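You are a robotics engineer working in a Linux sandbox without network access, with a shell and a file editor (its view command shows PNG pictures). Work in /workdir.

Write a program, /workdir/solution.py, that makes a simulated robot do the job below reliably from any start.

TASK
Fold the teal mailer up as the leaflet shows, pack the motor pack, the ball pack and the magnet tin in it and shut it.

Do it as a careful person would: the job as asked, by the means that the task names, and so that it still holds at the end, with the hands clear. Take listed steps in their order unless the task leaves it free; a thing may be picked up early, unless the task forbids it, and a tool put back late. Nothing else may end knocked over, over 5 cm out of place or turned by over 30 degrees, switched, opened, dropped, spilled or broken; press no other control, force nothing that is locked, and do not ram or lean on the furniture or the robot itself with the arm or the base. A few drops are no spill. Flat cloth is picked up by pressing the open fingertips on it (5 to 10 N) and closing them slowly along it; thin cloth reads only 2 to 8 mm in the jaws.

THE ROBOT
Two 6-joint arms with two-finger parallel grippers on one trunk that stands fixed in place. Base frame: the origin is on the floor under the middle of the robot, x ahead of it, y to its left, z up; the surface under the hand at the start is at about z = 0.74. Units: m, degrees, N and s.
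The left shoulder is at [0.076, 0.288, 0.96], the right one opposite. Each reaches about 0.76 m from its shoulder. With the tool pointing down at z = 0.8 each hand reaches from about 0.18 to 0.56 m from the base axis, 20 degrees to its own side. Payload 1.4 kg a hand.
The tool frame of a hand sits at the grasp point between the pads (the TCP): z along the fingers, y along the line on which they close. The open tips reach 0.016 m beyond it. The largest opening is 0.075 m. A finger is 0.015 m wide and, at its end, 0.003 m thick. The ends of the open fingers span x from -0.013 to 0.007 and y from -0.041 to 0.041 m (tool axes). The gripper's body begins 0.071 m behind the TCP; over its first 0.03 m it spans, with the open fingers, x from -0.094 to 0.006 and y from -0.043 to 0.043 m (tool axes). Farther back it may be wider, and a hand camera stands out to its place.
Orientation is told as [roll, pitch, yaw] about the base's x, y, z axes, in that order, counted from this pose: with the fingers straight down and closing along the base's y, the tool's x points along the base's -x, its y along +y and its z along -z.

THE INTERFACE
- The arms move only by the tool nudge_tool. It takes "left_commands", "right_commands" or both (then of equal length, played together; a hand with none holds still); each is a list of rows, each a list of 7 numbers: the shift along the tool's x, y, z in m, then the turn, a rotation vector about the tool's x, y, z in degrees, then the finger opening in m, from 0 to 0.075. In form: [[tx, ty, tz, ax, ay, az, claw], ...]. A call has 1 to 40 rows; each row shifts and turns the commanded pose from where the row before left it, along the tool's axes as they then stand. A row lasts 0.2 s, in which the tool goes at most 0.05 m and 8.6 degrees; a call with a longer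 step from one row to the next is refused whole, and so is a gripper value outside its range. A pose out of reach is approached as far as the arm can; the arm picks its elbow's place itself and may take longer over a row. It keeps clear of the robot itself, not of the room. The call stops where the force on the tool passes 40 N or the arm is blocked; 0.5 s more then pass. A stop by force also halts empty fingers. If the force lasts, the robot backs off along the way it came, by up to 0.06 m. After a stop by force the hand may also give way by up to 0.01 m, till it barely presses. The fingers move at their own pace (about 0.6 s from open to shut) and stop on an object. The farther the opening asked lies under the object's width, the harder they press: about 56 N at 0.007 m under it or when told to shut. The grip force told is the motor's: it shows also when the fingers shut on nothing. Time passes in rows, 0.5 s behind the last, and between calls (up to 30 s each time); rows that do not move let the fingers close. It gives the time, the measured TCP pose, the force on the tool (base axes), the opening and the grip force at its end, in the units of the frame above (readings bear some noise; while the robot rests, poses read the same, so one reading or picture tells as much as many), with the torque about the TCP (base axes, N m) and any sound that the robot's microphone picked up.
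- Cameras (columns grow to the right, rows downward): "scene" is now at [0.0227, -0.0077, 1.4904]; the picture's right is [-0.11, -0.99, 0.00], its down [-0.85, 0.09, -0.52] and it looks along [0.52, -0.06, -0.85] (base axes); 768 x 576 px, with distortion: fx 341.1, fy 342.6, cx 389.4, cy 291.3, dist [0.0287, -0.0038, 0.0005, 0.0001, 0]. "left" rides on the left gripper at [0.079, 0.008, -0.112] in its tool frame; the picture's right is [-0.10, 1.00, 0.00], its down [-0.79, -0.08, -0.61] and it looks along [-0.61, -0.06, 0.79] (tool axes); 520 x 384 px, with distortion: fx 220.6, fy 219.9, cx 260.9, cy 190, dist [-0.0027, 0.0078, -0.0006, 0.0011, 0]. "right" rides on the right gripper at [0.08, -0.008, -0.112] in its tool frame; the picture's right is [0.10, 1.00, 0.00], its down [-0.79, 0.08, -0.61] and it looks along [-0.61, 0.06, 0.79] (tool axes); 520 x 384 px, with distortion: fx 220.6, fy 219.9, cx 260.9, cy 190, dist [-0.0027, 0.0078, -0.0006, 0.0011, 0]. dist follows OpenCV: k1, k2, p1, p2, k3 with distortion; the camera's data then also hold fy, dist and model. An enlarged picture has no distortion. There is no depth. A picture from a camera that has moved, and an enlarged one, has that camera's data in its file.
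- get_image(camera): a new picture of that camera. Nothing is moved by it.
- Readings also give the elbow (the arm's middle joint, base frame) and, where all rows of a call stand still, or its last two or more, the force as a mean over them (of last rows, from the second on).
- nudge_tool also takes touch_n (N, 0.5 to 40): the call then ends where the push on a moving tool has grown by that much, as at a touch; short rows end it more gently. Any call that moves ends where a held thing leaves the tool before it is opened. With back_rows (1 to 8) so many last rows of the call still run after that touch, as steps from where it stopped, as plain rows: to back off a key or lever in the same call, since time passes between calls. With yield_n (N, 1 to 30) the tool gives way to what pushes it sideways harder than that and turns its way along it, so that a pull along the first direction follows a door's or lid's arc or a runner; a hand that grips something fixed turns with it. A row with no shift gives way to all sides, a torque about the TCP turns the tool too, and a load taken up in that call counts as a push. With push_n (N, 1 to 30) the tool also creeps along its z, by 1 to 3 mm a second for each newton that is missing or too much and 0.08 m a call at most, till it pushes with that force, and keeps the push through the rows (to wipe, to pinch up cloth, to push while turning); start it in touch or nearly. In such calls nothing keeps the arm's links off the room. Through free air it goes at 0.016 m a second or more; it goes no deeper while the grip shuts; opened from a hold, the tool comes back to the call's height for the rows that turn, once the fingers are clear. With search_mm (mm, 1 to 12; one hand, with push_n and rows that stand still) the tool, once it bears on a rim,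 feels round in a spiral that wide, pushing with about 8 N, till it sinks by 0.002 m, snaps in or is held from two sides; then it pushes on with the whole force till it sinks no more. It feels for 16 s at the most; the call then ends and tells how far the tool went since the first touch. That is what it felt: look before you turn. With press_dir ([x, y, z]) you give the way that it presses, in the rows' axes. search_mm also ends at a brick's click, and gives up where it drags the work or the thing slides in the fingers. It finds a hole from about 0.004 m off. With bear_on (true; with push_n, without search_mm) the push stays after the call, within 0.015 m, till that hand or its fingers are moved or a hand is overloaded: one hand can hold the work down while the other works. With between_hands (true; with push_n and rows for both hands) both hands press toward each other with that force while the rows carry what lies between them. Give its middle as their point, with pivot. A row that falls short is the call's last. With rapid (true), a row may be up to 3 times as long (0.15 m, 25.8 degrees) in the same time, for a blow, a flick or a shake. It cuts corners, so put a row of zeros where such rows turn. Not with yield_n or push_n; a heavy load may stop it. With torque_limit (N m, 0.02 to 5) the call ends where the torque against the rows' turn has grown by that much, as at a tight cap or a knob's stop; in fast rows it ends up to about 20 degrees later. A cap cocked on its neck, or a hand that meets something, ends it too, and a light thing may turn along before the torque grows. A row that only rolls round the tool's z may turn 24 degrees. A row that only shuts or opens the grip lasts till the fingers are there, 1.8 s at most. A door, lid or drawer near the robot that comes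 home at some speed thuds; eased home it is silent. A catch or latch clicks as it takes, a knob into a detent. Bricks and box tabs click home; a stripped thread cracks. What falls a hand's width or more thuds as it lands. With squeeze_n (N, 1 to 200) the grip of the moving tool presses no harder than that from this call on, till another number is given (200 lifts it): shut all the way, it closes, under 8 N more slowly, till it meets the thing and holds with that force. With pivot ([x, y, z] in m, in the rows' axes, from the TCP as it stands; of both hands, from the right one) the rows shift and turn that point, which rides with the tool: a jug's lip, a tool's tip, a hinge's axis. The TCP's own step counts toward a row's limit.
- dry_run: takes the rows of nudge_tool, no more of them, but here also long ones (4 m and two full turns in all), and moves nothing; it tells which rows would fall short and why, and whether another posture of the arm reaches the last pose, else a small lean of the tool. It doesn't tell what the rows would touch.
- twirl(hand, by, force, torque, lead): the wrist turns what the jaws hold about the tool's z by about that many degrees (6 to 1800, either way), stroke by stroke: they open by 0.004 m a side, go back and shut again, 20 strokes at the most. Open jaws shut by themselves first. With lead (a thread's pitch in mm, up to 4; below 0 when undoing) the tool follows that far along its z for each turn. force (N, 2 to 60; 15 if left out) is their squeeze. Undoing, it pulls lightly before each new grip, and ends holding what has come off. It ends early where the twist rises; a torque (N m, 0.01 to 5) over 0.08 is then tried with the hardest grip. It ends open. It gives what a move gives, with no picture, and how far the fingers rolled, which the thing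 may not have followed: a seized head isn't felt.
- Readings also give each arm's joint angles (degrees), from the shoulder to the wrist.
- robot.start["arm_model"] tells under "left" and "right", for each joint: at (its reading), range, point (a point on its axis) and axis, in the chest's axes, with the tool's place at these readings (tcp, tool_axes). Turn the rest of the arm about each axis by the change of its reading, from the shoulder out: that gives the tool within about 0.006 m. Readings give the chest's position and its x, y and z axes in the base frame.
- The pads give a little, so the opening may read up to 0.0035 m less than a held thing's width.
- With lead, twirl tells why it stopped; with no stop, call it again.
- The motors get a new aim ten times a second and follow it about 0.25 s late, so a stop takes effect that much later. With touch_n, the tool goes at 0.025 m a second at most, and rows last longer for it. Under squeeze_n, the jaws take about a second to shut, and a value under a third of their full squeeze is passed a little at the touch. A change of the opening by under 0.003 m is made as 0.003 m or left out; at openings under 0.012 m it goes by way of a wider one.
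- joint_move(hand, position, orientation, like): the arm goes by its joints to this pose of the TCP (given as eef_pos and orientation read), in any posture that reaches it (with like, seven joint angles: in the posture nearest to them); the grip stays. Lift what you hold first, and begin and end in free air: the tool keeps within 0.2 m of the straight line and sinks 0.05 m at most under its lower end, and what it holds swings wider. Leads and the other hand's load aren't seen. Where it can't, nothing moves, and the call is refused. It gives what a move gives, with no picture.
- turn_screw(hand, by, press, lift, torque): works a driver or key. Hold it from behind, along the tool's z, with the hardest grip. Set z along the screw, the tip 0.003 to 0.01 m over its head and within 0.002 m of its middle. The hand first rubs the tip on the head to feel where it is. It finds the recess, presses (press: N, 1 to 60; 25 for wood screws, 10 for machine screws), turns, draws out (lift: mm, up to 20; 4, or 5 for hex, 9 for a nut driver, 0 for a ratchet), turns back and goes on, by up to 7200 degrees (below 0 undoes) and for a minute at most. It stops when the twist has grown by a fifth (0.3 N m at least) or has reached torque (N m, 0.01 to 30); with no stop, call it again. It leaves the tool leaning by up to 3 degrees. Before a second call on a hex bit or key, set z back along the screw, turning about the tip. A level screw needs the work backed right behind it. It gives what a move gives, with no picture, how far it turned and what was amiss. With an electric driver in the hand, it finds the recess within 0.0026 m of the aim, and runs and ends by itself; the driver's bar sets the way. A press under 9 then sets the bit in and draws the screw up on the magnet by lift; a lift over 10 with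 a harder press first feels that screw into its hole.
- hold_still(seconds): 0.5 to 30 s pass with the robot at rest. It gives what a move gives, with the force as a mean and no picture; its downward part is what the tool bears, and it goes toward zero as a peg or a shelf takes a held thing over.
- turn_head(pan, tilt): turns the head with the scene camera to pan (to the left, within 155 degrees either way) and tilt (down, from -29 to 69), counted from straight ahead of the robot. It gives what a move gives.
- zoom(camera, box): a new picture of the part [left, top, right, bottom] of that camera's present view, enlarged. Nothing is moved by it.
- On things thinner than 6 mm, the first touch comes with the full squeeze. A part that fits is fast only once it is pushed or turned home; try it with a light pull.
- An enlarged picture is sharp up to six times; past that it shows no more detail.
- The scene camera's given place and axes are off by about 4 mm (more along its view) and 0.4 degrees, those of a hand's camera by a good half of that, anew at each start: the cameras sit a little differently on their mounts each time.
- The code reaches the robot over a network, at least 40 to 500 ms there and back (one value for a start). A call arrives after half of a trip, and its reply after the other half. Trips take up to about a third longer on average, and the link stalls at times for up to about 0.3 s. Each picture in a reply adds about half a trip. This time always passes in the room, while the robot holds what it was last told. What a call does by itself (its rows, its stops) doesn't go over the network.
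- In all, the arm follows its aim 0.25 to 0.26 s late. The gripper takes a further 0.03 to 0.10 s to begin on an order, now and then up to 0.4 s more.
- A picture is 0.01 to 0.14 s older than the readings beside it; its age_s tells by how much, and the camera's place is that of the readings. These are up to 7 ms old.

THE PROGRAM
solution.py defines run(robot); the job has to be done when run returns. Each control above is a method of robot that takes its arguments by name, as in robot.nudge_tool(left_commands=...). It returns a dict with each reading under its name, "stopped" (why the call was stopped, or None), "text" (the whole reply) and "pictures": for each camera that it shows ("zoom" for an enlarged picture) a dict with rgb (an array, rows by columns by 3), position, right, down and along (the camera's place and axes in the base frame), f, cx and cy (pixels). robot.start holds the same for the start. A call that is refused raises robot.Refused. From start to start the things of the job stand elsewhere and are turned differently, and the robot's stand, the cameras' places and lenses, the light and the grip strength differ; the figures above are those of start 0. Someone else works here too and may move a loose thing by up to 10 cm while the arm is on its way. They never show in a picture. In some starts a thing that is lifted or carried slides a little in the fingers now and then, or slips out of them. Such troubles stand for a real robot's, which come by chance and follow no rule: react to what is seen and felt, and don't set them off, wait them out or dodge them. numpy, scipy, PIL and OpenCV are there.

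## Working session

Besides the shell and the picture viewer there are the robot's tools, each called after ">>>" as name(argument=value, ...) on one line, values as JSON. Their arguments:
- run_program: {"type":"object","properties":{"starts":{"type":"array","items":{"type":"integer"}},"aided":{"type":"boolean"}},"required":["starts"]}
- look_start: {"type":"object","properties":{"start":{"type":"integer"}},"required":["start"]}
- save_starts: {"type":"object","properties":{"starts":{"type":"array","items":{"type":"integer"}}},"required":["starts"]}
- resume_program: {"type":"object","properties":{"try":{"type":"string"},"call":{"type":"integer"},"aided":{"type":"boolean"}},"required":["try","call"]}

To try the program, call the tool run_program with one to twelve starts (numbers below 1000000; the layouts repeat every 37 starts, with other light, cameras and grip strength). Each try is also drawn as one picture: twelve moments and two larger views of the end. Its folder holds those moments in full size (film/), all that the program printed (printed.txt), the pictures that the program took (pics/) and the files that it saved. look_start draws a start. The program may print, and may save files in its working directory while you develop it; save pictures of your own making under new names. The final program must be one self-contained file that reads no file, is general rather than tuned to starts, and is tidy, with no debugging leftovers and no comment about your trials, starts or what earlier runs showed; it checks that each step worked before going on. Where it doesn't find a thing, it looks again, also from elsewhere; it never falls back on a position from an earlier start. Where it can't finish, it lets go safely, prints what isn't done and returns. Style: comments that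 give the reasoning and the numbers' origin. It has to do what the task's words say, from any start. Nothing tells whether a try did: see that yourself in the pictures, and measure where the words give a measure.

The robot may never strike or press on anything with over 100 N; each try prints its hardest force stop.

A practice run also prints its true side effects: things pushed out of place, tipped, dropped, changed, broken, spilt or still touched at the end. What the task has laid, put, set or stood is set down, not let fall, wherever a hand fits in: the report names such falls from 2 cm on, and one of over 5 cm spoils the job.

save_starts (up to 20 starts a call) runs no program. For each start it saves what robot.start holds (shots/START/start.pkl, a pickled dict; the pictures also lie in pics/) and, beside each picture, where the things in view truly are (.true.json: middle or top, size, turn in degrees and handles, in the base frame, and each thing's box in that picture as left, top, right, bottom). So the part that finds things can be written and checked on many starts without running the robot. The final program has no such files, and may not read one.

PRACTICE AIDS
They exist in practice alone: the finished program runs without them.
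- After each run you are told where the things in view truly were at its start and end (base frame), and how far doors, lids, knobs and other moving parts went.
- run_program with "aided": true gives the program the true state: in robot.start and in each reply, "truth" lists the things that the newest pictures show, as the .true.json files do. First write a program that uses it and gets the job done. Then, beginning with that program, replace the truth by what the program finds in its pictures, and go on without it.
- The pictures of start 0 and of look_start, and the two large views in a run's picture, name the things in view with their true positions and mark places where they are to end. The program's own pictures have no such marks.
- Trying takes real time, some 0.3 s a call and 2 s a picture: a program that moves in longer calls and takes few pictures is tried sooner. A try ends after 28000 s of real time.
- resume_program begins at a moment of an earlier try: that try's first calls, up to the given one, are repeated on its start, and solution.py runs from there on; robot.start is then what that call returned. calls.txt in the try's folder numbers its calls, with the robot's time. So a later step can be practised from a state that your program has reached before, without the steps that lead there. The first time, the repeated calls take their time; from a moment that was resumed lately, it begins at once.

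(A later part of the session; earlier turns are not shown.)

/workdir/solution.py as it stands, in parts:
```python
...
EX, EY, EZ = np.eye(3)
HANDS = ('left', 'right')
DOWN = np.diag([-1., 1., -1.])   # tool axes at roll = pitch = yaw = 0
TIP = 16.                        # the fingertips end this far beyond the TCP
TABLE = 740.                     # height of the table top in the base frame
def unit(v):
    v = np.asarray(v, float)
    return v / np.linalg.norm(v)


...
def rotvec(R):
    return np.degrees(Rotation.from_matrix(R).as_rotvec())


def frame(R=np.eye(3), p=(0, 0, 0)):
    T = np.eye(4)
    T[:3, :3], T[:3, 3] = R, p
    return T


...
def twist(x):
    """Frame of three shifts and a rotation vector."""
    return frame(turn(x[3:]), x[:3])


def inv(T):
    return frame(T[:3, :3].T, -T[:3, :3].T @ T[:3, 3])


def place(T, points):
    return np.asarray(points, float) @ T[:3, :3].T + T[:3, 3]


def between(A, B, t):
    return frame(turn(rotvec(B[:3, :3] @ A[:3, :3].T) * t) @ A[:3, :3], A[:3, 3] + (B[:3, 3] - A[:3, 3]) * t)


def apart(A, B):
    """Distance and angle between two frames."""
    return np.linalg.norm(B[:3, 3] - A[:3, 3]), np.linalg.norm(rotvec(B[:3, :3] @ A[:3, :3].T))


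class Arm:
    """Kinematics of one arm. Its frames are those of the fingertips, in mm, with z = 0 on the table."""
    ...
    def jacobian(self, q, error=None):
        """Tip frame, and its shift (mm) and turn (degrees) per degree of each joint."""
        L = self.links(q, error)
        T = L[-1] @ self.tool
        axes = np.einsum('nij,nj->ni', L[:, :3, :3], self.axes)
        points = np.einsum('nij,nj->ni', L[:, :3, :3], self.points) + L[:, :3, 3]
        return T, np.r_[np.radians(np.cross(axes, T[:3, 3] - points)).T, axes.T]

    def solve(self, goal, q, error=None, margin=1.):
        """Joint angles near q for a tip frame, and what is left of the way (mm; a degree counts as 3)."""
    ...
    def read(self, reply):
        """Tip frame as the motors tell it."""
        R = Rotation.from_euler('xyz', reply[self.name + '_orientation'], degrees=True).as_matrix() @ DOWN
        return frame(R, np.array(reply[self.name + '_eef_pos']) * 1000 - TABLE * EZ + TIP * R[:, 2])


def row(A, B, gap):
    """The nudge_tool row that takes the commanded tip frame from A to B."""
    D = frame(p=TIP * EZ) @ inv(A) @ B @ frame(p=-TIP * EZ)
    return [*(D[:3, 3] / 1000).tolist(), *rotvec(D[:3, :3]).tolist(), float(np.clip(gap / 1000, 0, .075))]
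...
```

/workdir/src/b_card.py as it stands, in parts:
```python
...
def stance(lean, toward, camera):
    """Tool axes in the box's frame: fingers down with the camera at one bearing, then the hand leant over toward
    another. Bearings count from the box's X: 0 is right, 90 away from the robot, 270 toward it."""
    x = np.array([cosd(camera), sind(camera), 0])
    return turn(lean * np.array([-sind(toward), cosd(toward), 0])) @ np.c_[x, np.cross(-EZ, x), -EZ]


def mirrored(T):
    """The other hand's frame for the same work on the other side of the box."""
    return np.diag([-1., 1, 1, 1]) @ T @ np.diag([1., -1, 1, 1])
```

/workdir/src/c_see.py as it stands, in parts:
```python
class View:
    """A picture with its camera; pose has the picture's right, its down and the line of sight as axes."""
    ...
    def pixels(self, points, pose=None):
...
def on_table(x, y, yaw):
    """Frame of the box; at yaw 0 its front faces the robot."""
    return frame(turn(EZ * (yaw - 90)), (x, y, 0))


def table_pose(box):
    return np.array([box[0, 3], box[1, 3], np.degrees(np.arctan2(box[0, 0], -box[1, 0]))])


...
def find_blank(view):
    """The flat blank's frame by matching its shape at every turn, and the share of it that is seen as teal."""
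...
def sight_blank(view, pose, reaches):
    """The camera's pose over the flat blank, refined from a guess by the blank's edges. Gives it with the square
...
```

```bash
cd /workdir; cat > src/d_rig.py <<'E'


class Trouble(Exception):
    """The job cannot go on."""


class Way:
    """A frame for the fingertips to reach, the opening there (mm), the force they are to exert (N), the mm per row."""

    def __init__(self, T, gap=0., force=(0, 0, 0), pace=35.):
        self.T, self.gap, self.force, self.pace = T, gap, np.array(force, float), pace

    def seen_from(self, box, mirror=False):
        T, force = (mirrored(self.T), self.force * [-1, 1, 1]) if mirror else (self.T, self.force)
        return Way(box @ T, self.gap, box[:3, :3] @ force, self.pace)


class Rig:
    """Moves the arms in true table coordinates, and keeps track of what the robot was told."""
    STIFFNESS = np.array([4.5, 6., 4.5, .27, .27, .2])   # N m per degree between a joint's aim and its place
    FLEX = .1                                            # mm per N that the links bend, unseen by the motors
    SEEDS = np.array([[20, 40, 80, 40, 90, 0], [20, 40, 80, 40, 90, 80], [20, 40, 80, 40, 90, -80], [0, 20, 130, -40, 70, 0.]])

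    def __init__(self, robot):
        self.robot, self.reply = robot, robot.start
        self.arms = {hand: Arm(robot.start, hand) for hand in HANDS}
        self.mount = {hand: inv(self.arms[hand].read(self.reply)) @ View(robot.start['pictures'][hand]).told for hand in HANDS}
        self.sent, self.posture, self.goal = {}, {}, {}
        for hand in HANDS:
            self.adopt(hand, self.opening(hand))

    def joints(self, hand):
        """The joint angles now; the pose reading is finer than the rounded angles."""
        arm = self.arms[hand]
        return arm.solve(arm.read(self.reply), arm.joints(self.reply), margin=-2)[0]

    def where(self, hand):
        return self.arms[hand].tip(self.joints(hand), self.arms[hand].error)

    def opening(self, hand):
        return self.reply[hand + '_opening'] * 1000

    def load(self, hand):
        return np.array(self.reply[hand + '_wrist_force'])

    def adopt(self, hand, gap):
        """After a stop the robot aims at where the hand is."""
        self.sent[hand], self.posture[hand] = self.arms[hand].read(self.reply), self.joints(hand)
        self.goal[hand] = Way(self.where(hand), gap)

    def reach(self, hand, T):
        """Joint angles that bring the fingertips to T, or None."""
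        arm = self.arms[hand]
        for seed in [self.posture[hand], *self.SEEDS]:
            q, miss = arm.solve(T, seed, arm.error)
            if miss < .5:
                return q
        return None

    def track(self, hand, ways):
        """Commanded frames and openings, row by row: the tips go straight while the wrist turns joint by joint."""
        arm, out = self.arms[hand], []
        for way in ways:
            last, q0, q1 = self.goal[hand], self.posture[hand], self.reach(hand, way.T)
            if q1 is None:
                raise Trouble(f'the {hand} hand cannot reach {way.T[:3, 3].round()}')
            p0, p1 = arm.tip(q0, arm.error)[:3, 3], way.T[:3, 3]
            count = int(max(np.linalg.norm(p1 - p0) / way.pace, np.abs(q1 - q0).max() / 8, apart(last.T, way.T)[1] / 7.5) - 1e-3) + 1
            for t in np.arange(1, count + 1) / count:
                q, force = q0 + (q1 - q0) * t, last.force + (way.force - last.force) * t
                T = frame(arm.tip(q, arm.error)[:3, :3], p0 + (p1 - p0) * t + self.FLEX * force)
                q = arm.solve(T, q, arm.error)[0]
                torque = np.degrees(arm.jacobian(q)[1][:3].T @ force) / 1000
                out.append((arm.tip(q + torque / self.STIFFNESS), way.gap))
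            self.goal[hand], self.posture[hand] = way, q1
        return out

    def move(self, plans, **options):
        """Plays lists of ways, one for each hand that is to move. False where the robot stopped on the way."""
        before = {hand: self.goal[hand].gap for hand in plans}
        tracks = {hand: self.track(hand, ways) for hand, ways in plans.items()}
        rows = {hand: [] for hand in tracks}
        for i in range(max(map(len, tracks.values()))):
            steps = {hand: (self.sent[hand], *track[min(i, len(track) - 1)]) for hand, track in tracks.items()}
            whole = np.array([row(A, B, gap) for A, B, gap in steps.values()])
            parts = int(max(np.linalg.norm(whole[:, :3], axis=1).max() / .047, np.linalg.norm(whole[:, 3:6], axis=1).max() / 8.4)) + 1
            for hand, (A, B, gap) in steps.items():
                rows[hand] += [row(between(A, B, k / parts), between(A, B, (k + 1) / parts), gap) for k in range(parts)]
                self.sent[hand] = B
        for i in range(0, len(next(iter(rows.values()))), 40):
            self.reply = self.robot.nudge_tool(**{hand + '_commands': r[i:i + 40] for hand, r in rows.items()}, **options)
            if self.reply['stopped'] or 'out of reach' in self.reply['text']:
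                for hand in rows:
                    self.adopt(hand, min(before[hand], self.goal[hand].gap))
                return False
        return True

    def jump(self, hand, T):
        """Lets the robot find its own way to T through free air; this also pins down its commanded pose anew."""
        q = self.reach(hand, T)
        told = self.arms[hand].tip(q)
        self.reply = self.robot.joint_move(
            hand=hand, position=((told[:3, 3] - TIP * told[:3, 2] + TABLE * EZ) / 1000).tolist(),
            orientation=Rotation.from_matrix(told[:3, :3] @ DOWN).as_euler('xyz', degrees=True).tolist())
        self.sent[hand], self.posture[hand], self.goal[hand] = told, q, Way(T, self.goal[hand].gap)

    def rest(self, seconds=.5):
        self.reply = self.robot.hold_still(seconds=seconds)
E
cat > src/e_cal.py <<'E'


SIDE = {'left': -1, 'right': 1}
PARKED = frame(stance(10, 0, 300), (380, -70, 210))   # right hand, in the frame of BENCH: clear of the scene camera's view
BENCH = on_table(370, 0, 0)

# Stances and tip places of the right hand, in the frame of BENCH, that between them move every joint widely.
SURVEY = [((60, 350, 310), (180, 70, 80)), ((0, 0, 50), (130, 80, 80)), ((0, 0, 60), (120, -40, 70)),
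          ((70, 300, 350), (80, 90, 100)), ((60, 270, 300), (190, 0, 110)), ((70, 310, 210), (20, 30, 130)),
          ((50, 30, 230), (110, 30, 90))]

# Spreads of the unknowns, from what the robot's description says of its errors (mm and degrees).
ARM_SPREAD = [2.] * 6 + [4, 4, 3, .7, .7, .7] + [2.5] * 3 + [.35] * 3
SCENE_SPREAD = [4, 4, 7, .5, .5, .5]


class Eyes:
    """The cameras, and the calibration that ties them and the arms to the table."""

    def __init__(self, rig):
        self.rig, self.robot = rig, rig.robot
        self.scene = View(self.robot.start['pictures']['scene'])
        self.scene_error = np.zeros(6)
        self.sightings, self.blanks = [], []

    def camera_pose(self, camera, told, q, x):
        """Where a camera truly is for these errors x of its own."""
        if camera == 'scene':
            return told @ twist(x)
        return self.rig.arms[camera].tip(q, x) @ self.rig.mount[camera] @ twist(x[12:])

    def errors(self, camera):
        return self.scene_error if camera == 'scene' else self.rig.arms[camera].error

    def placed(self, view, camera):
        view.camera, view.q = camera, None
        if camera != 'scene':
            view.q = self.rig.arms[camera].solve(view.told @ inv(self.rig.mount[camera]), self.rig.joints(camera), margin=-2)[0]
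        view.pose = self.camera_pose(camera, view.told, view.q, self.errors(camera))
        return view

    def whole(self, camera):
        return self.placed(View(self.robot.get_image(camera=camera)['pictures'][camera]), camera)

    def close_up(self, points):
        """The part of the scene camera's view that holds these points, enlarged."""
        u = self.placed(self.scene, 'scene').pixels(points)
        size = np.array(self.scene.rgb.shape[1::-1])
        half = size * np.clip((np.ptp(u, axis=0) / size).max() / 2 + .015, 1 / 12, .5)
        middle = np.clip((u.min(0) + u.max(0)) / 2, half, size - half)
        box = np.r_[middle - half, middle + half].round().astype(int).tolist()
        return self.placed(View(self.robot.zoom(camera='scene', box=box)['pictures']['zoom']), 'scene')

    def note(self, view, reaches):
        """Adds a view of the blank, as it lies now, to the calibration."""
        found = sight_blank(view, inv(on_table(*self.blanks[-1])) @ view.pose, reaches)
        if found is not None:
            self.sightings.append((view, len(self.blanks) - 1, *found))
        return found is not None

    def adjust(self):
        """Fits the errors of both arms and of the scene camera, and the blank's places, to all sightings."""
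        part = {'left': slice(0, 18), 'right': slice(18, 36), 'scene': slice(36, 42)}
        x = np.r_[self.errors('left'), self.errors('right'), self.scene_error, np.ravel(self.blanks)]
        prior = 1 / np.r_[ARM_SPREAD, ARM_SPREAD, SCENE_SPREAD, np.full(len(x) - 42, np.inf)] ** 2

        def misfit(sighting, x):
            view, k, pose, root = sighting
            model = inv(on_table(*x[42 + 3 * k:45 + 3 * k])) @ self.camera_pose(view.camera, view.told, view.q, x[part[view.camera]])
            return root @ np.r_[model[:3, 3] - pose[:3, 3], np.radians(rotvec(model[:3, :3] @ pose[:3, :3].T)) * ARM_LENGTH]

        for turn_no in range(6):
            H, g, sizes = np.diag(prior), -prior * x, []
            for sighting in self.sightings:
                used = np.r_[np.arange(42)[part[sighting[0].camera]], 42 + 3 * sighting[1] + np.arange(3)]
                r, J = misfit(sighting, x), np.zeros((6, len(x)))
                for i in used:
                    J[:, i] = (misfit(sighting, x + .01 * np.eye(len(x))[i]) - r) / .01
                sizes.append(np.linalg.norm(r))
                weight = 1 / (1 + (sizes[-1] / 6) ** 2) if turn_no > 1 else 1.   # a wrong sighting must not spoil the rest
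                H, g = H + weight * J.T @ J, g - weight * J.T @ r
            x = x + np.linalg.solve(H, g)
        self.scene_error, self.blanks = x[part['scene']], list(x[42:].reshape(-1, 3))
        for hand in HANDS:
            self.rig.arms[hand].error = x[part[hand]]
        return np.array(sizes)
E
cat > src/f_job.py <<'E'


def at(R, point, tip=(0, 0, 0)):
    """Frame with axes R that brings this place of the fingertip (tool axes) to the point."""
    return frame(R, np.asarray(point, float) - R @ np.asarray(tip, float))


class Job:
    def __init__(self, robot):
        self.rig = Rig(robot)
        self.eyes = Eyes(self.rig)
        self.box = None
        self.folds = {name: 0. for name in PANELS if name != 'bottom'}

    def go(self, left=None, right=None, base=None, **options):
        """Moves the hands along ways in the box's frame. Ways are written for the right hand; the left one's are mirrored."""
        base = self.box if base is None else base
        plans = {hand: [way.seen_from(base, hand == 'left') for way in ways]
                 for hand, ways in (('left', left), ('right', right)) if ways}
        return self.rig.move(plans, **options)

    def tip(self, hand):
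        """Where that hand is in the box's frame, mirrored for the left one."""
        T = inv(self.box) @ self.rig.where(hand)
        return mirrored(T) if hand == 'left' else T

    def blank_points(self):
        return place(self.box, FLAT_RIM[:, 0])

    def park(self, gap=0.):
        self.go(left=[Way(PARKED, gap)], right=[Way(PARKED, gap)], base=BENCH)

    def find_flat(self):
        """Finds the flat blank wherever it lies."""
        self.box, score = find_blank(self.eyes.whole('scene'))
        self.eyes.blanks.append(table_pose(self.box))
        if score < .6 or not self.eyes.note(self.eyes.close_up(self.blank_points()), (20, 14, 8, 5, 3, 2, 2)):
            self.eyes.blanks.pop()
            return False
        self.eyes.adjust()
        self.box = on_table(*self.eyes.blanks[-1])
        return True

    def calibrate(self):
        for hand in HANDS:
            self.rig.jump(hand, Way(PARKED).seen_from(BENCH, hand == 'left').T)
        if not self.find_flat():
            raise Trouble('the blank is not to be seen')
        for angles, point in SURVEY:
            ways = [Way(frame(stance(*angles), point), 75)]
            self.go(left=ways, right=ways, base=BENCH)
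            self.rig.rest()
            for hand in HANDS:
                self.eyes.note(self.eyes.whole(hand), (30, 30, 20, 20, 12, 8, 5, 3, 2, 2))
        self.park()
        sizes = self.eyes.adjust()
        self.box = on_table(*self.eyes.blanks[-1])
        return sizes

    def drag(self, target):
        """Slides the flat blank to the target under two fingertips that press on its side flaps."""
        start, end = table_pose(self.box), table_pose(target)
        count = int(max(np.linalg.norm((end - start)[:2]) / 12, abs(end - start)[2] / 3)) + 2
        boxes = [on_table(*pose) for pose in np.linspace(start, end, count)]
        plans = {}
        for hand in HANDS:
            R = Way(frame(stance(22, 345, 330))).seen_from(BENCH, hand == 'left').T[:3, :3]
            spots = [place(box, (SIDE[hand] * 135, 0, CARD)) for box in boxes]
            down = -9 * EZ
            ways = [Way(at(R, spots[0] + 90 * EZ)), Way(at(R, spots[0] + 10 * EZ)), Way(at(R, spots[0], (6, 0, 0)), force=down, pace=5)]
            ways += [Way(at(R, b, (6, 0, 0)), force=down + 4 * unit(b - a + 1e-9)) for a, b in zip(spots, spots[1:])]
            ways += [Way(at(R, spots[-1], (6, 0, 0)), force=down), Way(at(R, spots[-1] + 8 * EZ), pace=4), Way(at(R, spots[-1] + 90 * EZ))]
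            plans[hand] = ways
        self.rig.move({hand: ways[:1] for hand, ways in plans.items()})
        self.rig.move({hand: ways[1:3] for hand, ways in plans.items()})
        self.rig.move({hand: ways[3:] for hand, ways in plans.items()})
        self.park()
E
cat > dev/dev.py <<'E'


# ---------------------------------------------------------------- development harness
import pickle,zlib,base64,traceback,time
np.set_printoptions(precision=1,suppress=True,linewidth=220)
SHORT={'front':'F','back':'B','lid':'LID','tuck':'TK'}
for _s in ('left','right'):
    for _n,_k in (('front ear','FE'),('back ear','BE'),('wing','W'),('outer','O'),('top','T'),('inner','I')): SHORT[f'{_s} {_n}']=_s[0].upper()+_k
def _nm(n): return n[12:].replace('wall top','top').replace(' wall','').replace('lid wing','wing').replace(' flap','')
class Spy:
    def __init__(s,robot): s._r=robot; s.start=robot.start; s.n=0; s.ang={}; s.tb=None; s.items={}; s.fresh=set(); s.eat(robot.start)
    def eat(s,r):
        for t in r.get('truth',[]):
            if t['name']=='teal mailer': s.tb=(np.array(t['centre'])*1000,t['yaw']+90,t['tilt']); s.fresh.add('box')
            elif 'now' in t: s.ang[_nm(t['name'])]=t['now']; s.fresh.add(_nm(t['name']))
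            elif 'centre' in t: s.items[t['name']]=t
    def __getattr__(s,k):
        f=getattr(s._r,k)
        if not callable(f): return f
        def g(*a,**kw):
            s.n+=1; r=f(*a,**kw)
            if k in('zoom','get_image'): s.eat(r)
            extra=[l for l in r['text'].split('\n') if not l.startswith(('time_s','left_','right_','chest','head')) and l.strip()]
            if k not in('zoom','get_image') and extra: print('   !!',s.n,' '.join(extra)[:200])
            return r
        return g
class Dev(Job):
    def say(s,tag,hands=HANDS):
        t='%-9s #%d'%(tag,s.rig.robot.n)
        for h in hands:
            T=s.tip(h); G=inv(s.box)@s.rig.goal[h].T; F=s.box[:3,:3].T@s.rig.load(h)
            if h=='left': G=mirrored(G); F=F*[-1,1,1]
            t+=' | %s %s e%s F%s'%(h[0],T[:3,3],T[:3,3]-G[:3,3],F.round())
            if s.rig.goal[h].gap>0 or s.rig.opening(h)>1: t+=' g%.1f'%s.rig.opening(h)
        print(t)
    def truebox(s):
        c,yaw,tilt=s.rig.robot.tb; return s.warp@on_table(c[0],c[1],yaw)
    def anchor(s):
        c,yaw,tilt=s.rig.robot.tb; s.warp=s.box@inv(on_table(c[0],c[1],yaw))
    def peek(s,tag='',ctr=(0,30,40),half=240,adopt=False,cam=None):
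        spy=s.rig.robot; spy.fresh=set()
        v=s.eyes.whole(cam) if cam else s.eyes.close_up(place(s.box,np.array(ctr)+half*np.array([[-1,0,0],[1,0,0]])))
        d=table_pose(inv(s.box)@s.truebox()@on_table(0,0,180).T[:4,:4]*1) if 0 else None
        D=inv(s.box)@s.truebox()
        print('  ~%s'%tag,('box d=%s tilt %s'%(np.r_[D[:2,3],np.degrees(np.arctan2(D[1,0],D[0,0]))],spy.tb[2]) if 'box' in spy.fresh else ''),' '.join('%s %.0f'%(SHORT[n],spy.ang[n]) for n in SHORT if n in spy.fresh and abs(spy.ang[n])>=.5))
        s.folds.update(spy.ang)
        if adopt: s.box=s.truebox()
        return v
    def save(s,name):
        spy=s.rig.robot; st=dict(rig={k:v for k,v in s.rig.__dict__.items() if k not in('robot','reply')},reply={k:v for k,v in s.rig.reply.items() if k!='pictures'},
            job={k:v for k,v in s.__dict__.items() if k not in('rig','eyes')},scene={**s.eyes.scene.lens,'rgb':None},err=s.eyes.scene_error,spy=(spy.n,spy.ang,spy.tb,spy.items))
        st['rig']['arms']={h:a.__dict__ for h,a in s.rig.arms.items()}; st['rig']['goal']={h:g.__dict__ for h,g in s.rig.goal.items()}
        open(name+'.state','wb').write(base64.b64encode(zlib.compress(pickle.dumps(st)))); print('SAVED',name,'at call',spy.n)
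    @classmethod
    def load(c,spy,blob):
        st=pickle.loads(zlib.decompress(base64.b64decode(blob))); s=c.__new__(c); s.__dict__.update(st['job'])
        def mk(k,d): o=k.__new__(k); o.__dict__.update(d); return o
        s.rig=mk(Rig,st['rig']); s.rig.robot=spy; s.rig.reply=st['reply']
        s.rig.arms={h:mk(Arm,d) for h,d in s.rig.arms.items()}; s.rig.goal={h:mk(Way,d) for h,d in s.rig.goal.items()}
        s.eyes=mk(Eyes,dict(rig=s.rig,robot=spy,scene=View({**st['scene'],'rgb':np.zeros((576,768,3),np.uint8)}),scene_error=st['err'],sightings=[],blanks=[]))
        spy.n,spy.ang,spy.tb,spy.items=st['spy']; return s
def run(robot):
    spy=Spy(robot)
    try: main(Dev.load(spy,STATE) if STATE else Dev(spy))
    except Exception: print(traceback.format_exc()[-900:])
E
cat > mk <<'E'
#!/bin/bash
# mk EXPERIMENT [state file]
cd /workdir; { cat src/[a-y]_*.py dev/dev.py; if [ -n "$2" ]; then echo "STATE='$(cat $2)'"; else echo "STATE=None"; fi; cat dev/$1.py; } > solution.py; python3 -c "import ast;ast.parse(open('/workdir/solution.py').read())"
E
chmod +x mk; cat > dev/x1.py <<'E'
def main(s):
    print(s.calibrate()); s.anchor(); print('blank',table_pose(s.box),'true',s.rig.robot.tb)
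    for h in HANDS: print(h,s.rig.arms[h].error)
    print(s.eyes.scene_error)
    target=on_table(360 if s.box[0,3]<370 else 385,0,0)
    for i in range(2):
        s.drag(target); print(s.find_flat(),table_pose(s.box)); s.peek()
        if apart(s.box,target)[0]<8 and apart(s.box,target)[1]<2: break
    s.save('flat')
    for h in HANDS:
        for ang,p in (((0,0,270),(60,0,3)),((35,0,0),(45,-80,3)),((35,270,270),(130,0,3)),((30,340,330),(120,90,3))):
            R=stance(*ang); c=(6,0,0); p=np.array(p)
            s.go(**{h:[Way(at(R,p+60*EZ,c)),Way(at(R,p+6*EZ,c))]}); s.say('above',[h])
            s.go(**{h:[Way(at(R,p,c),force=(0,0,-5),pace=3)]}); s.rig.rest(); s.say('5N %.1f'%place(s.tip(h),c)[2],[h])
            s.go(**{h:[Way(at(R,p,c),force=(0,0,-20),pace=3)]}); s.rig.rest(); s.say('20N %.1f'%place(s.tip(h),c)[2],[h])
            s.go(**{h:[Way(at(R,p+6*EZ,c),pace=3),Way(at(R,p+60*EZ,c))]})
        s.park()
    s.peek()
E
./mk x1
```

```text
(no output)
```

>>> run_program(starts=[4], aided=true)

```text
start 4: the program ran to its end; ended at 146 s after 98 calls; force stops 0; side effects: none; picture: runs/021_start4/film.png
truly, at the start (base frame, m): teal mailer middle [0.412, -0.024, 0.741], turned -104.0 degrees; motor pack middle [0.461, 0.246, 0.749], turned 147.0 degrees; teal mailer inside top [0.416, -0.025, 0.743], turned -104.0 degrees; ball pack middle [0.581, 0.216, 0.748], turned -151.0 degrees; magnet tin middle [0.507, -0.452, 0.748], turned -129.0 degrees; teal mailer right front ear middle [0.302, -0.119, 0.741], turned to -0.0 degrees (shut 90.0, open 0.0); teal mailer right outer wall middle [0.381, -0.15, 0.741], turned to -0.0 degrees (shut 90.0, open 0.0); teal mailer right wall top middle [0.373, -0.184, 0.741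], turned to 0.0 degrees (shut 90.0, open 0.0); teal mailer right inner wall middle [0.365, -0.217, 0.741], turned to 0.0 degrees (shut 90.0, open 0.0); teal mailer left front ear middle [0.359, 0.111, 0.741], turned to -0.0 degrees (shut 90.0, open 0.0); teal mailer front wall middle [0.33, -0.004, 0.741], turned to 0.0 degrees (shut 90.0, open 0.0); teal mailer right back ear middle [0.466, -0.159, 0.741], turned to 0.0 degrees (shut 90.0, open 0.0); teal mailer left outer wall middle [0.443, 0.102, 0.741], turned to -0.0 degrees (shut 90.0, open 0.0); teal mailer back wall middle [0.495, -0.044, 0.741], turned to -0.0 degrees (shut 90.0, open 0.0); teal mailer left wall top middle [0.452, 0.136, 0.741], turned to 0.0 degrees (shut 90.0, open 0.0); teal mailer left inner wall middle [0.46, 0.169, 0.741], turned to 0.0 degrees (shut 90.0, open 0.0)
truly, at the end (base frame, m): teal mailer middle [0.392, -0.001, 0.742], turned -93.0 degrees; motor pack middle [0.461, 0.246, 0.749], turned 147.0 degrees; teal mailer inside top [0.396, -0.001, 0.743], turned -93.0 degrees; ball pack middle [0.581, 0.216, 0.748], turned -151.0 degrees; magnet tin middle [0.507, -0.452, 0.748], turned -129.0 degrees; teal mailer right inner wall middle [0.38, -0.2, 0.742], turned to -0.0 degrees (shut 90.0, open 0.0); teal mailer left inner wall middle [0.403, 0.198, 0.742], turned to -0.0 degrees (shut 90.0, open 0.0); teal mailer right wall top middle [0.382, -0.166, 0.742], turned to 0.6 degrees (shut 90.0, open 0.0); teal mailer left wall top middle [0.401, 0.164, 0.742], turned to 0.6 degrees (shut 90.0, open 0.0); teal mailer right outer wall middle [0.384, -0.131, 0.742], turned to 0.0 degrees (shut 90.0, open 0.0); teal mailer right front ear middle [0.301, -0.115, 0.742], turned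 to 0.8 degrees (shut 90.0, open 0.0); teal mailer left front ear middle [0.314, 0.122, 0.742], turned to 0.5 degrees (shut 90.0, open 0.0); teal mailer left outer wall middle [0.399, 0.129, 0.742], turned to -0.0 degrees (shut 90.0, open 0.0); teal mailer right back ear middle [0.469, -0.124, 0.742], turned to -0.0 degrees (shut 90.0, open 0.0); teal mailer left back ear middle [0.482, 0.113, 0.742], turned to 0.0 degrees (shut 90.0, open 0.0); teal mailer right lid wing middle [0.555, -0.121, 0.742], turned to 0.1 degrees (shut 90.0, open 0.0)
truly, parts that move: teal mailer right front ear turns from 90 (shut) to 0 (open) degrees: -0 at the start, -0 to 0.8 on the way, 0.8 at the end; teal mailer right outer wall turns from 90 (shut) to 0 (open) degrees: -0 at the start, -0.1 to 0.1 on the way, 0 at the end; teal mailer right wall top turns from 90 (shut) to 0 (open) degrees: 0 at the start, 0 to 0.6 on the way, 0.6 at the end; teal mailer right inner wall turns from 90 (shut) to 0 (open) degrees: 0 at the start, 0 to 0 on the way, -0 at the end; teal mailer left front ear turns from 90 (shut) to 0 (open) degrees: -0 at the start, -0 to 0.6 on the way, 0.5 at the end; teal mailer front wall turns from 90 (shut) to 0 (open) degrees: 0 at the start, -0.4 to 0.1 on the way, -0 at the end; teal mailer right back ear turns from 90 (shut) to 0 (open) degrees: 0 at the start, -0.2 to 0.1 on the way, -0 at the end; teal mailer left outer wall turns from 90 (shut) to 0 (open) degrees: -0 at the start, -0.1 to -0 on the way, -0 at the end
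's z of: [70.0, -170.0]
20N -1.0  #70 | l [118.9  87.    1.8] e[ 3.4 -5.8 -4.2] F[ 1.  0. 22.]
   !! 71 left joints allow a turn about the tool's z of: [70.0, -160.0]
   !! 72 left joints allow a turn about the tool's z of: [70.0, -180.0] right joints allow a turn about the tool's z of: [180.0, -70.0]
   !! 73 right joints allow a turn about the tool's z of: [80.0, -160.0]
above     #73 | r [59.8  6.   9.5] e[-0.2 -0.   0.5] F[ 0. -0.  2.]
   !! 74 right joints allow a turn about the tool's z of: [80.0, -160.0]
5N 2.4    #75 | r [60.9  6.6  2.4] e[ 0.9  0.6 -0.6] F[ 1. -2.  6.]
   !! 76 right joints allow a turn about the tool's z of: [80.0, -160.0]
20N -0.1  #77 | r [61.8  5.6 -0.1] e[ 1.8 -0.4 -3.1] F[-2.  3. 22.]
   !! 78 right joints allow a turn about the tool's z of: [80.0, -160.0]
   !! 79 right joints allow a turn about the tool's z of: [170.0, -80.0]
above     #79 | r [ 40.5 -79.8  12.2] e[ 0.4  0.2 -0.2] F[0. 0. 3.]
   !! 80 right joints allow a turn about the tool's z of: [170.0, -80.0]
5N 1.3    #81 | r [ 44.4 -83.8   4.7] e[ 4.3 -3.8 -1.8] F[ 5. -1. 15.]
   !! 82 right joints allow a turn about the tool's z of: [170.0, -80.0]
20N -2.8  #83 | r [ 49.1 -87.4   0.5] e[ 9.1 -7.4 -5.9] F[ 2. -1. 26.]
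   !! 84 right joints allow a turn about the tool's z of: [170.0, -80.0]
   !! 85 right joints allow a turn about the tool's z of: [80.0, -160.0]
above     #85 | r [129.5   5.5  12.7] e[-0.5  0.6  0.3] F[ 0. -1.  4.]
   !! 86 right joints allow a turn about the tool's z of: [80.0, -160.0]
5N 1.4    #87 | r [132.4   0.9   4.7] e[ 2.4 -4.  -1.7] F[ 1. -4. 16.]
   !! 88 right joints allow a turn about the tool's z of: [80.0, -160.0]
20N -3.9  #89 | r [135.2  -4.7  -0.6] e[ 5.2 -9.6 -7.1] F[-0. -3. 26.]
   !! 90 right joints allow a turn about the tool's z of: [80.0, -160.0]
   !! 91 right joints allow a turn about the tool's z of: [160.0, -80.0]
above     #91 | r [115.6  93.1  12.4] e[0.1 0.4 0.4] F[ 1. -6.  2.]
   !! 92 right joints allow a turn about the tool's z of: [160.0, -80.0]
5N 1.8    #93 | r [117.   88.9   4.7] e[ 1.5 -3.9 -1.3] F[ 1. -1. 10.]
   !! 94 right joints allow a turn about the tool's z of: [160.0, -80.0]
20N -2.4  #95 | r [119.3  85.4   0.5] e[ 3.7 -7.3 -5.5] F[ 1. -2. 25.]
   !! 96 right joints allow a turn about the tool's z of: [160.0, -80.0]
   !! 97 left joints allow a turn about the tool's z of: [70.0, -180.0] right joints allow a turn about the tool's z of: [180.0, -70.0]
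  ~ box d=[-0.4  0.7  0.4] tilt 0 LFE 0 LT 1 RFE 1 RT 1
```

```bash
cd /workdir; sed -i "s/'chest','head')) and l.strip()\]/'chest','head')) and l.strip() and 'joints allow' not in l]/" dev/dev.py; grep -v '!!.*joints allow' runs/021_start4/printed.txt | head -24; ls runs/021_start4; tail -3 runs/021_start4/calls.txt | cut -c1-200
```

```text
[0.2 1.  1.9 2.3 2.6 2.6 3.3 3.  2.7 3.1 3.9 3.1 4.  2.9 3.9]
blank [412.5 -26.2 -14.4] true (array([412., -24., 741.]), -14.0, 0)
left [ 0.8  0.   0.4 -1.2  1.9  0.6  0.7 -1.8 -1.7 -0.1 -0.5 -0.1 -2.3  1.2 -0.1 -0.4 -0.1 -0. ]
right [-0.3  1.1  0.3  1.   0.3 -1.3  4.   0.2 -1.6  0.  -1.4 -0.  -1.6 -0.3 -3.6 -0.2  0.1  0.1]
[-1.1  3.9 -8.8 -0.4  0.1  0.1]
True [396.1  -7.3  -6.1]
  ~ box d=[-0.2  0.6 -0.2] tilt 0 
True [391.9  -3.4  -3.8]
  ~ box d=[-0.3 -0.3  0.4] tilt 0 LT 0
SAVED flat at call 47
above     #48 | l [58.7  5.5 11.4] e[-1.3 -0.5  2.4] F[ 2. -4.  1.]
5N 2.9    #50 | l [59.6  6.6  2.9] e[-0.4  0.6 -0.1] F[-1.  1.  2.]
20N 0.2   #52 | l [61.1  6.6  0.2] e[ 1.1  0.6 -2.8] F[ 0. -1. 19.]
above     #54 | l [ 39.6 -79.2  14. ] e[-0.5  0.8  1.6] F[ 1. -0.  3.]
5N 1.9    #56 | l [ 45.  -83.2   5.3] e[ 4.9 -3.2 -1.2] F[ 2. -3.  8.]
20N -0.8  #58 | l [ 47.1 -84.8   2.5] e[ 7.  -4.8 -4. ] F[ 2. -2. 26.]
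above     #60 | l [129.7   4.9  14.1] e[-0.3 -0.   1.6] F[-0. -1.  3.]
5N 1.8    #62 | l [132.4  -0.8   5.1] e[ 2.4 -5.7 -1.4] F[ 3. -5. 10.]
20N -2.2  #64 | l [134.2  -5.    1.1] e[ 4.2 -9.9 -5.4] F[ 1. -4. 26.]
above     #66 | l [115.5  93.9  14.6] e[-0.1  1.2  2.6] F[ 0. -1.  1.]
5N 2.3    #68 | l [116.9  88.6   5.2] e[ 1.3 -4.2 -0.8] F[ 1. -3.  6.]
20N -1.0  #70 | l [118.9  87.    1.8] e[ 3.4 -5.8 -4.2] F[ 1.  0. 22.]
above     #73 | r [59.8  6.   9.5] e[-0.2 -0.   0.5] F[ 0. -0.  2.]
5N 2.4    #75 | r [60.9  6.6  2.4] e[ 0.9  0.6 -0.6] F[ 1. -2.  6.]
calls.txt
film
film.png
flat.state
pics
printed.txt
solution.py
96 142.5 s nudge_tool
97 145.2 s nudge_tool
98 145.4 s zoom
```

```bash
cd /workdir && ls && cat mk && wc -l src/*.py dev/*.py && cat src/a_geo.py src/b_card.py
```

```text
dev
mk
pics
runs
shots
solution.py
src
start0
#!/bin/bash
# mk EXPERIMENT [state file]
cd /workdir; { cat src/[a-y]_*.py dev/dev.py; if [ -n "$2" ]; then echo "STATE='$(cat $2)'"; else echo "STATE=None"; fi; cat dev/$1.py; } > solution.py; python3 -c "import ast;ast.parse(open('/workdir/solution.py').read())"
  131 src/a_geo.py
   55 src/b_card.py
  152 src/c_see.py
  108 src/d_rig.py
   86 src/e_cal.py
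   77 src/f_job.py
   95 dev/design.py
   65 dev/dev.py
   23 dev/e1.py
   26 dev/e2.py
   21 dev/e3.py
   51 dev/e4.py
   87 dev/h.py
   30 dev/kin.py
   11 dev/mont.py
   31 dev/vis.py
   18 dev/x1.py
 1067 total
import cv2
import numpy as np
from scipy.ndimage import map_coordinates
from scipy.spatial.transform import Rotation

EX, EY, EZ = np.eye(3)
HANDS = ('left', 'right')
DOWN = np.diag([-1., 1., -1.])   # tool axes at roll = pitch = yaw = 0
TIP = 16.                        # the fingertips end this far beyond the TCP
TABLE = 740.                     # height of the table top in the base frame


def unit(v):
    v = np.asarray(v, float)
    return v / np.linalg.norm(v)


def sind(a):
    return np.sin(np.radians(a))


def cosd(a):
    return np.cos(np.radians(a))


def turn(rotvec):
    """Rotation matrix of a rotation vector in degrees."""
    return cv2.Rodrigues(np.radians(np.asarray(rotvec, float)))[0]


def rotvec(R):
    return np.degrees(Rotation.from_matrix(R).as_rotvec())


def frame(R=np.eye(3), p=(0, 0, 0)):
    T = np.eye(4)
    T[:3, :3], T[:3, 3] = R, p
    return T


def hinge(axis, point, angle):
    R = turn(np.asarray(axis, float) * angle)
    return frame(R, point - R @ point)


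def twist(x):
    """Frame of three shifts and a rotation vector."""
    return frame(turn(x[3:]), x[:3])


def inv(T):
    return frame(T[:3, :3].T, -T[:3, :3].T @ T[:3, 3])


def place(T, points):
    return np.asarray(points, float) @ T[:3, :3].T + T[:3, 3]


def between(A, B, t):
    return frame(turn(rotvec(B[:3, :3] @ A[:3, :3].T) * t) @ A[:3, :3], A[:3, 3] + (B[:3, 3] - A[:3, 3]) * t)


def apart(A, B):
    """Distance and angle between two frames."""
    return np.linalg.norm(B[:3, 3] - A[:3, 3]), np.linalg.norm(rotvec(B[:3, :3] @ A[:3, :3].T))


class Arm:
    """Kinematics of one arm. Its frames are those of the fingertips, in mm, with z = 0 on the table."""
    JOINTS = [0, 1, 3, 4, 5, 6]   # the third of the seven joints is fixed

    def __init__(self, start, name):
        model, chest = start['arm_model'][name], np.array(start['chest position']) * 1000 - TABLE * EZ
        self.name = name
        self.at = np.array(model['at'])[self.JOINTS]
        self.limits = np.array(model['range'])[self.JOINTS]
        self.points = np.array(model['point'])[self.JOINTS] * 1000 + chest
        self.axes = np.array([unit(model['axis'][j]) for j in self.JOINTS])
        R = Rotation.from_matrix(np.array(model['tool_axes']).T).as_matrix()
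        self.tool = frame(R, np.array(model['tcp']) * 1000 + chest + TIP * R[:, 2])
        self.error = np.zeros(18)   # joint offsets, shoulder mount, camera mount

    def links(self, q, error=None):
        """Frames that carry each link from the model's posture to q; with error, as the arm truly stands."""
        T = np.eye(4)
        if error is not None:
            q = q + error[:6]
            T = frame(p=self.points[0]) @ twist(error[6:12]) @ frame(p=-self.points[0])
        out = []
        for axis, point, angle in zip(self.axes, self.points, q - self.at):
            T = T @ hinge(axis, point, angle)
            out.append(T)
        return np.array(out)

    def tip(self, q, error=None):
        return self.links(q, error)[-1] @ self.tool

    def jacobian(self, q, error=None):
        """Tip frame, and its shift (mm) and turn (degrees) per degree of each joint."""
        L = self.links(q, error)
        T = L[-1] @ self.tool
        axes = np.einsum('nij,nj->ni', L[:, :3, :3], self.axes)
        points = np.einsum('nij,nj->ni', L[:, :3, :3], self.points) + L[:, :3, 3]
        return T, np.r_[np.radians(np.cross(axes, T[:3, 3] - points)).T, axes.T]

    def solve(self, goal, q, error=None, margin=1.):
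        """Joint angles near q for a tip frame, and what is left of the way (mm; a degree counts as 3)."""
        weight = np.array([1, 1, 1, 3, 3, 3.])
        for _ in range(40):
            T, J = self.jacobian(q, error)
            miss = np.r_[goal[:3, 3] - T[:3, 3], rotvec(goal[:3, :3] @ T[:3, :3].T)] * weight
            if np.linalg.norm(miss) < .05:
                break
            J = J * weight[:, None]
            step = np.linalg.solve(J.T @ J + .02 * np.eye(6), J.T @ miss)
            q = np.clip(q + step * min(1, 20 / np.abs(step).max()), self.limits[:, 0] + margin, self.limits[:, 1] - margin)
        return q, np.linalg.norm(miss)

    def joints(self, reply):
        return np.array(reply[self.name + '_joint angles'])[self.JOINTS]

    def read(self, reply):
        """Tip frame as the motors tell it."""
        R = Rotation.from_euler('xyz', reply[self.name + '_orientation'], degrees=True).as_matrix() @ DOWN
        return frame(R, np.array(reply[self.name + '_eef_pos']) * 1000 - TABLE * EZ + TIP * R[:, 2])


def row(A, B, gap):
    """The nudge_tool row that takes the commanded tip frame from A to B."""
    D = frame(p=TIP * EZ) @ inv(A) @ B @ frame(p=-TIP * EZ)
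    return [*(D[:3, 3] / 1000).tolist(), *rotvec(D[:3, :3]).tolist(), float(np.clip(gap / 1000, 0, .075))]


# The blank, measured flat in pictures of it: mm from the middle of its bottom, X to the right, Y away from the
# robot. Each panel has its parent, the axis and a point of its crease, and its outline; a fold upward is positive.
CARD = 3.


def both_sides(half):
    return half + [(-x, y) for x, y in reversed(half) if x]


def blank_panels():
    ear = [(95, 57.4), (140.6, 57.4), (144.6, 61), (144.6, 98.6), (120.2, 113), (95, 114.4)]
    wing = [(86.4, 120), (96, 121.2), (104.8, 124.8), (113.4, 130.6), (121, 138), (131, 150.4), (140.5, 164.5),
            (140.5, 195.4), (86.4, 214.9)]
    notch = [(0, -105.8), (6.2, -107.4), (9.8, -111.4), (11.4, -116.7)]
    tuck = [(82, 222), (82, 256.5), (80.6, 264.2), (76, 271.2), (68.6, 276.3), (60, 278)]
    panels = {'bottom': (None, EX, (0, 0), both_sides([(98.3, -54), (98.3, 54)])),
              'front': ('bottom', -EX, (0, -54), both_sides(notch + [(95, -116.7), (95, -54)])),
              'back': ('bottom', EX, (0, 54), both_sides([(95, 54), (95, 117)])),
              'lid': ('back', EX, (0, 117), both_sides([(87, 117), (87, 222)])),
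              'tuck': ('lid', EX, (0, 222), both_sides(tuck))}
    for side, s in (('left', -1), ('right', 1)):
        for name, parent, x, outline in (
                ('front ear', 'front', 95, [(x, -y) for x, y in ear]), ('back ear', 'back', 95, ear),
                ('wing', 'lid', 86.4, wing),
                ('outer', 'bottom', 98.3, [(98.3, -55.3), (161.4, -55.3), (161.4, 55.3), (98.3, 55.3)]),
                ('top', side + ' outer', 161.4, [(161.4, -51.5), (168.1, -51.3), (168.1, 51.3), (161.4, 51.5)]),
                ('inner', side + ' top', 168.1, [(168.1, -51.3), (228.7, -47.8), (228.7, 47.8), (168.1, 51.3)])):
            panels[f'{side} {name}'] = (parent, -s * EY, (s * x, 0), [(s * u, v) for u, v in outline])
    return {name: (parent, axis, np.array([*point, CARD / 2]), np.array(outline, float))
            for name, (parent, axis, point, outline) in panels.items()}


PANELS = blank_panels()


def panel_frames(folds):
    """Where each panel stands in the box's frame when the creases have these angles."""
    frames = {}
    for name, (parent, axis, point, _) in PANELS.items():
        frames[name] = np.eye(4) if parent is None else frames[parent] @ hinge(axis, point, folds.get(name, 0.))
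    return frames


def stance(lean, toward, camera):
    """Tool axes in the box's frame: fingers down with the camera at one bearing, then the hand leant over toward
    another. Bearings count from the box's X: 0 is right, 90 away from the robot, 270 toward it."""
    x = np.array([cosd(camera), sind(camera), 0])
    return turn(lean * np.array([-sind(toward), cosd(toward), 0])) @ np.c_[x, np.cross(-EZ, x), -EZ]


def mirrored(T):
    """The other hand's frame for the same work on the other side of the box."""
    return np.diag([-1., 1, 1, 1]) @ T @ np.diag([1., -1, 1, 1])
```

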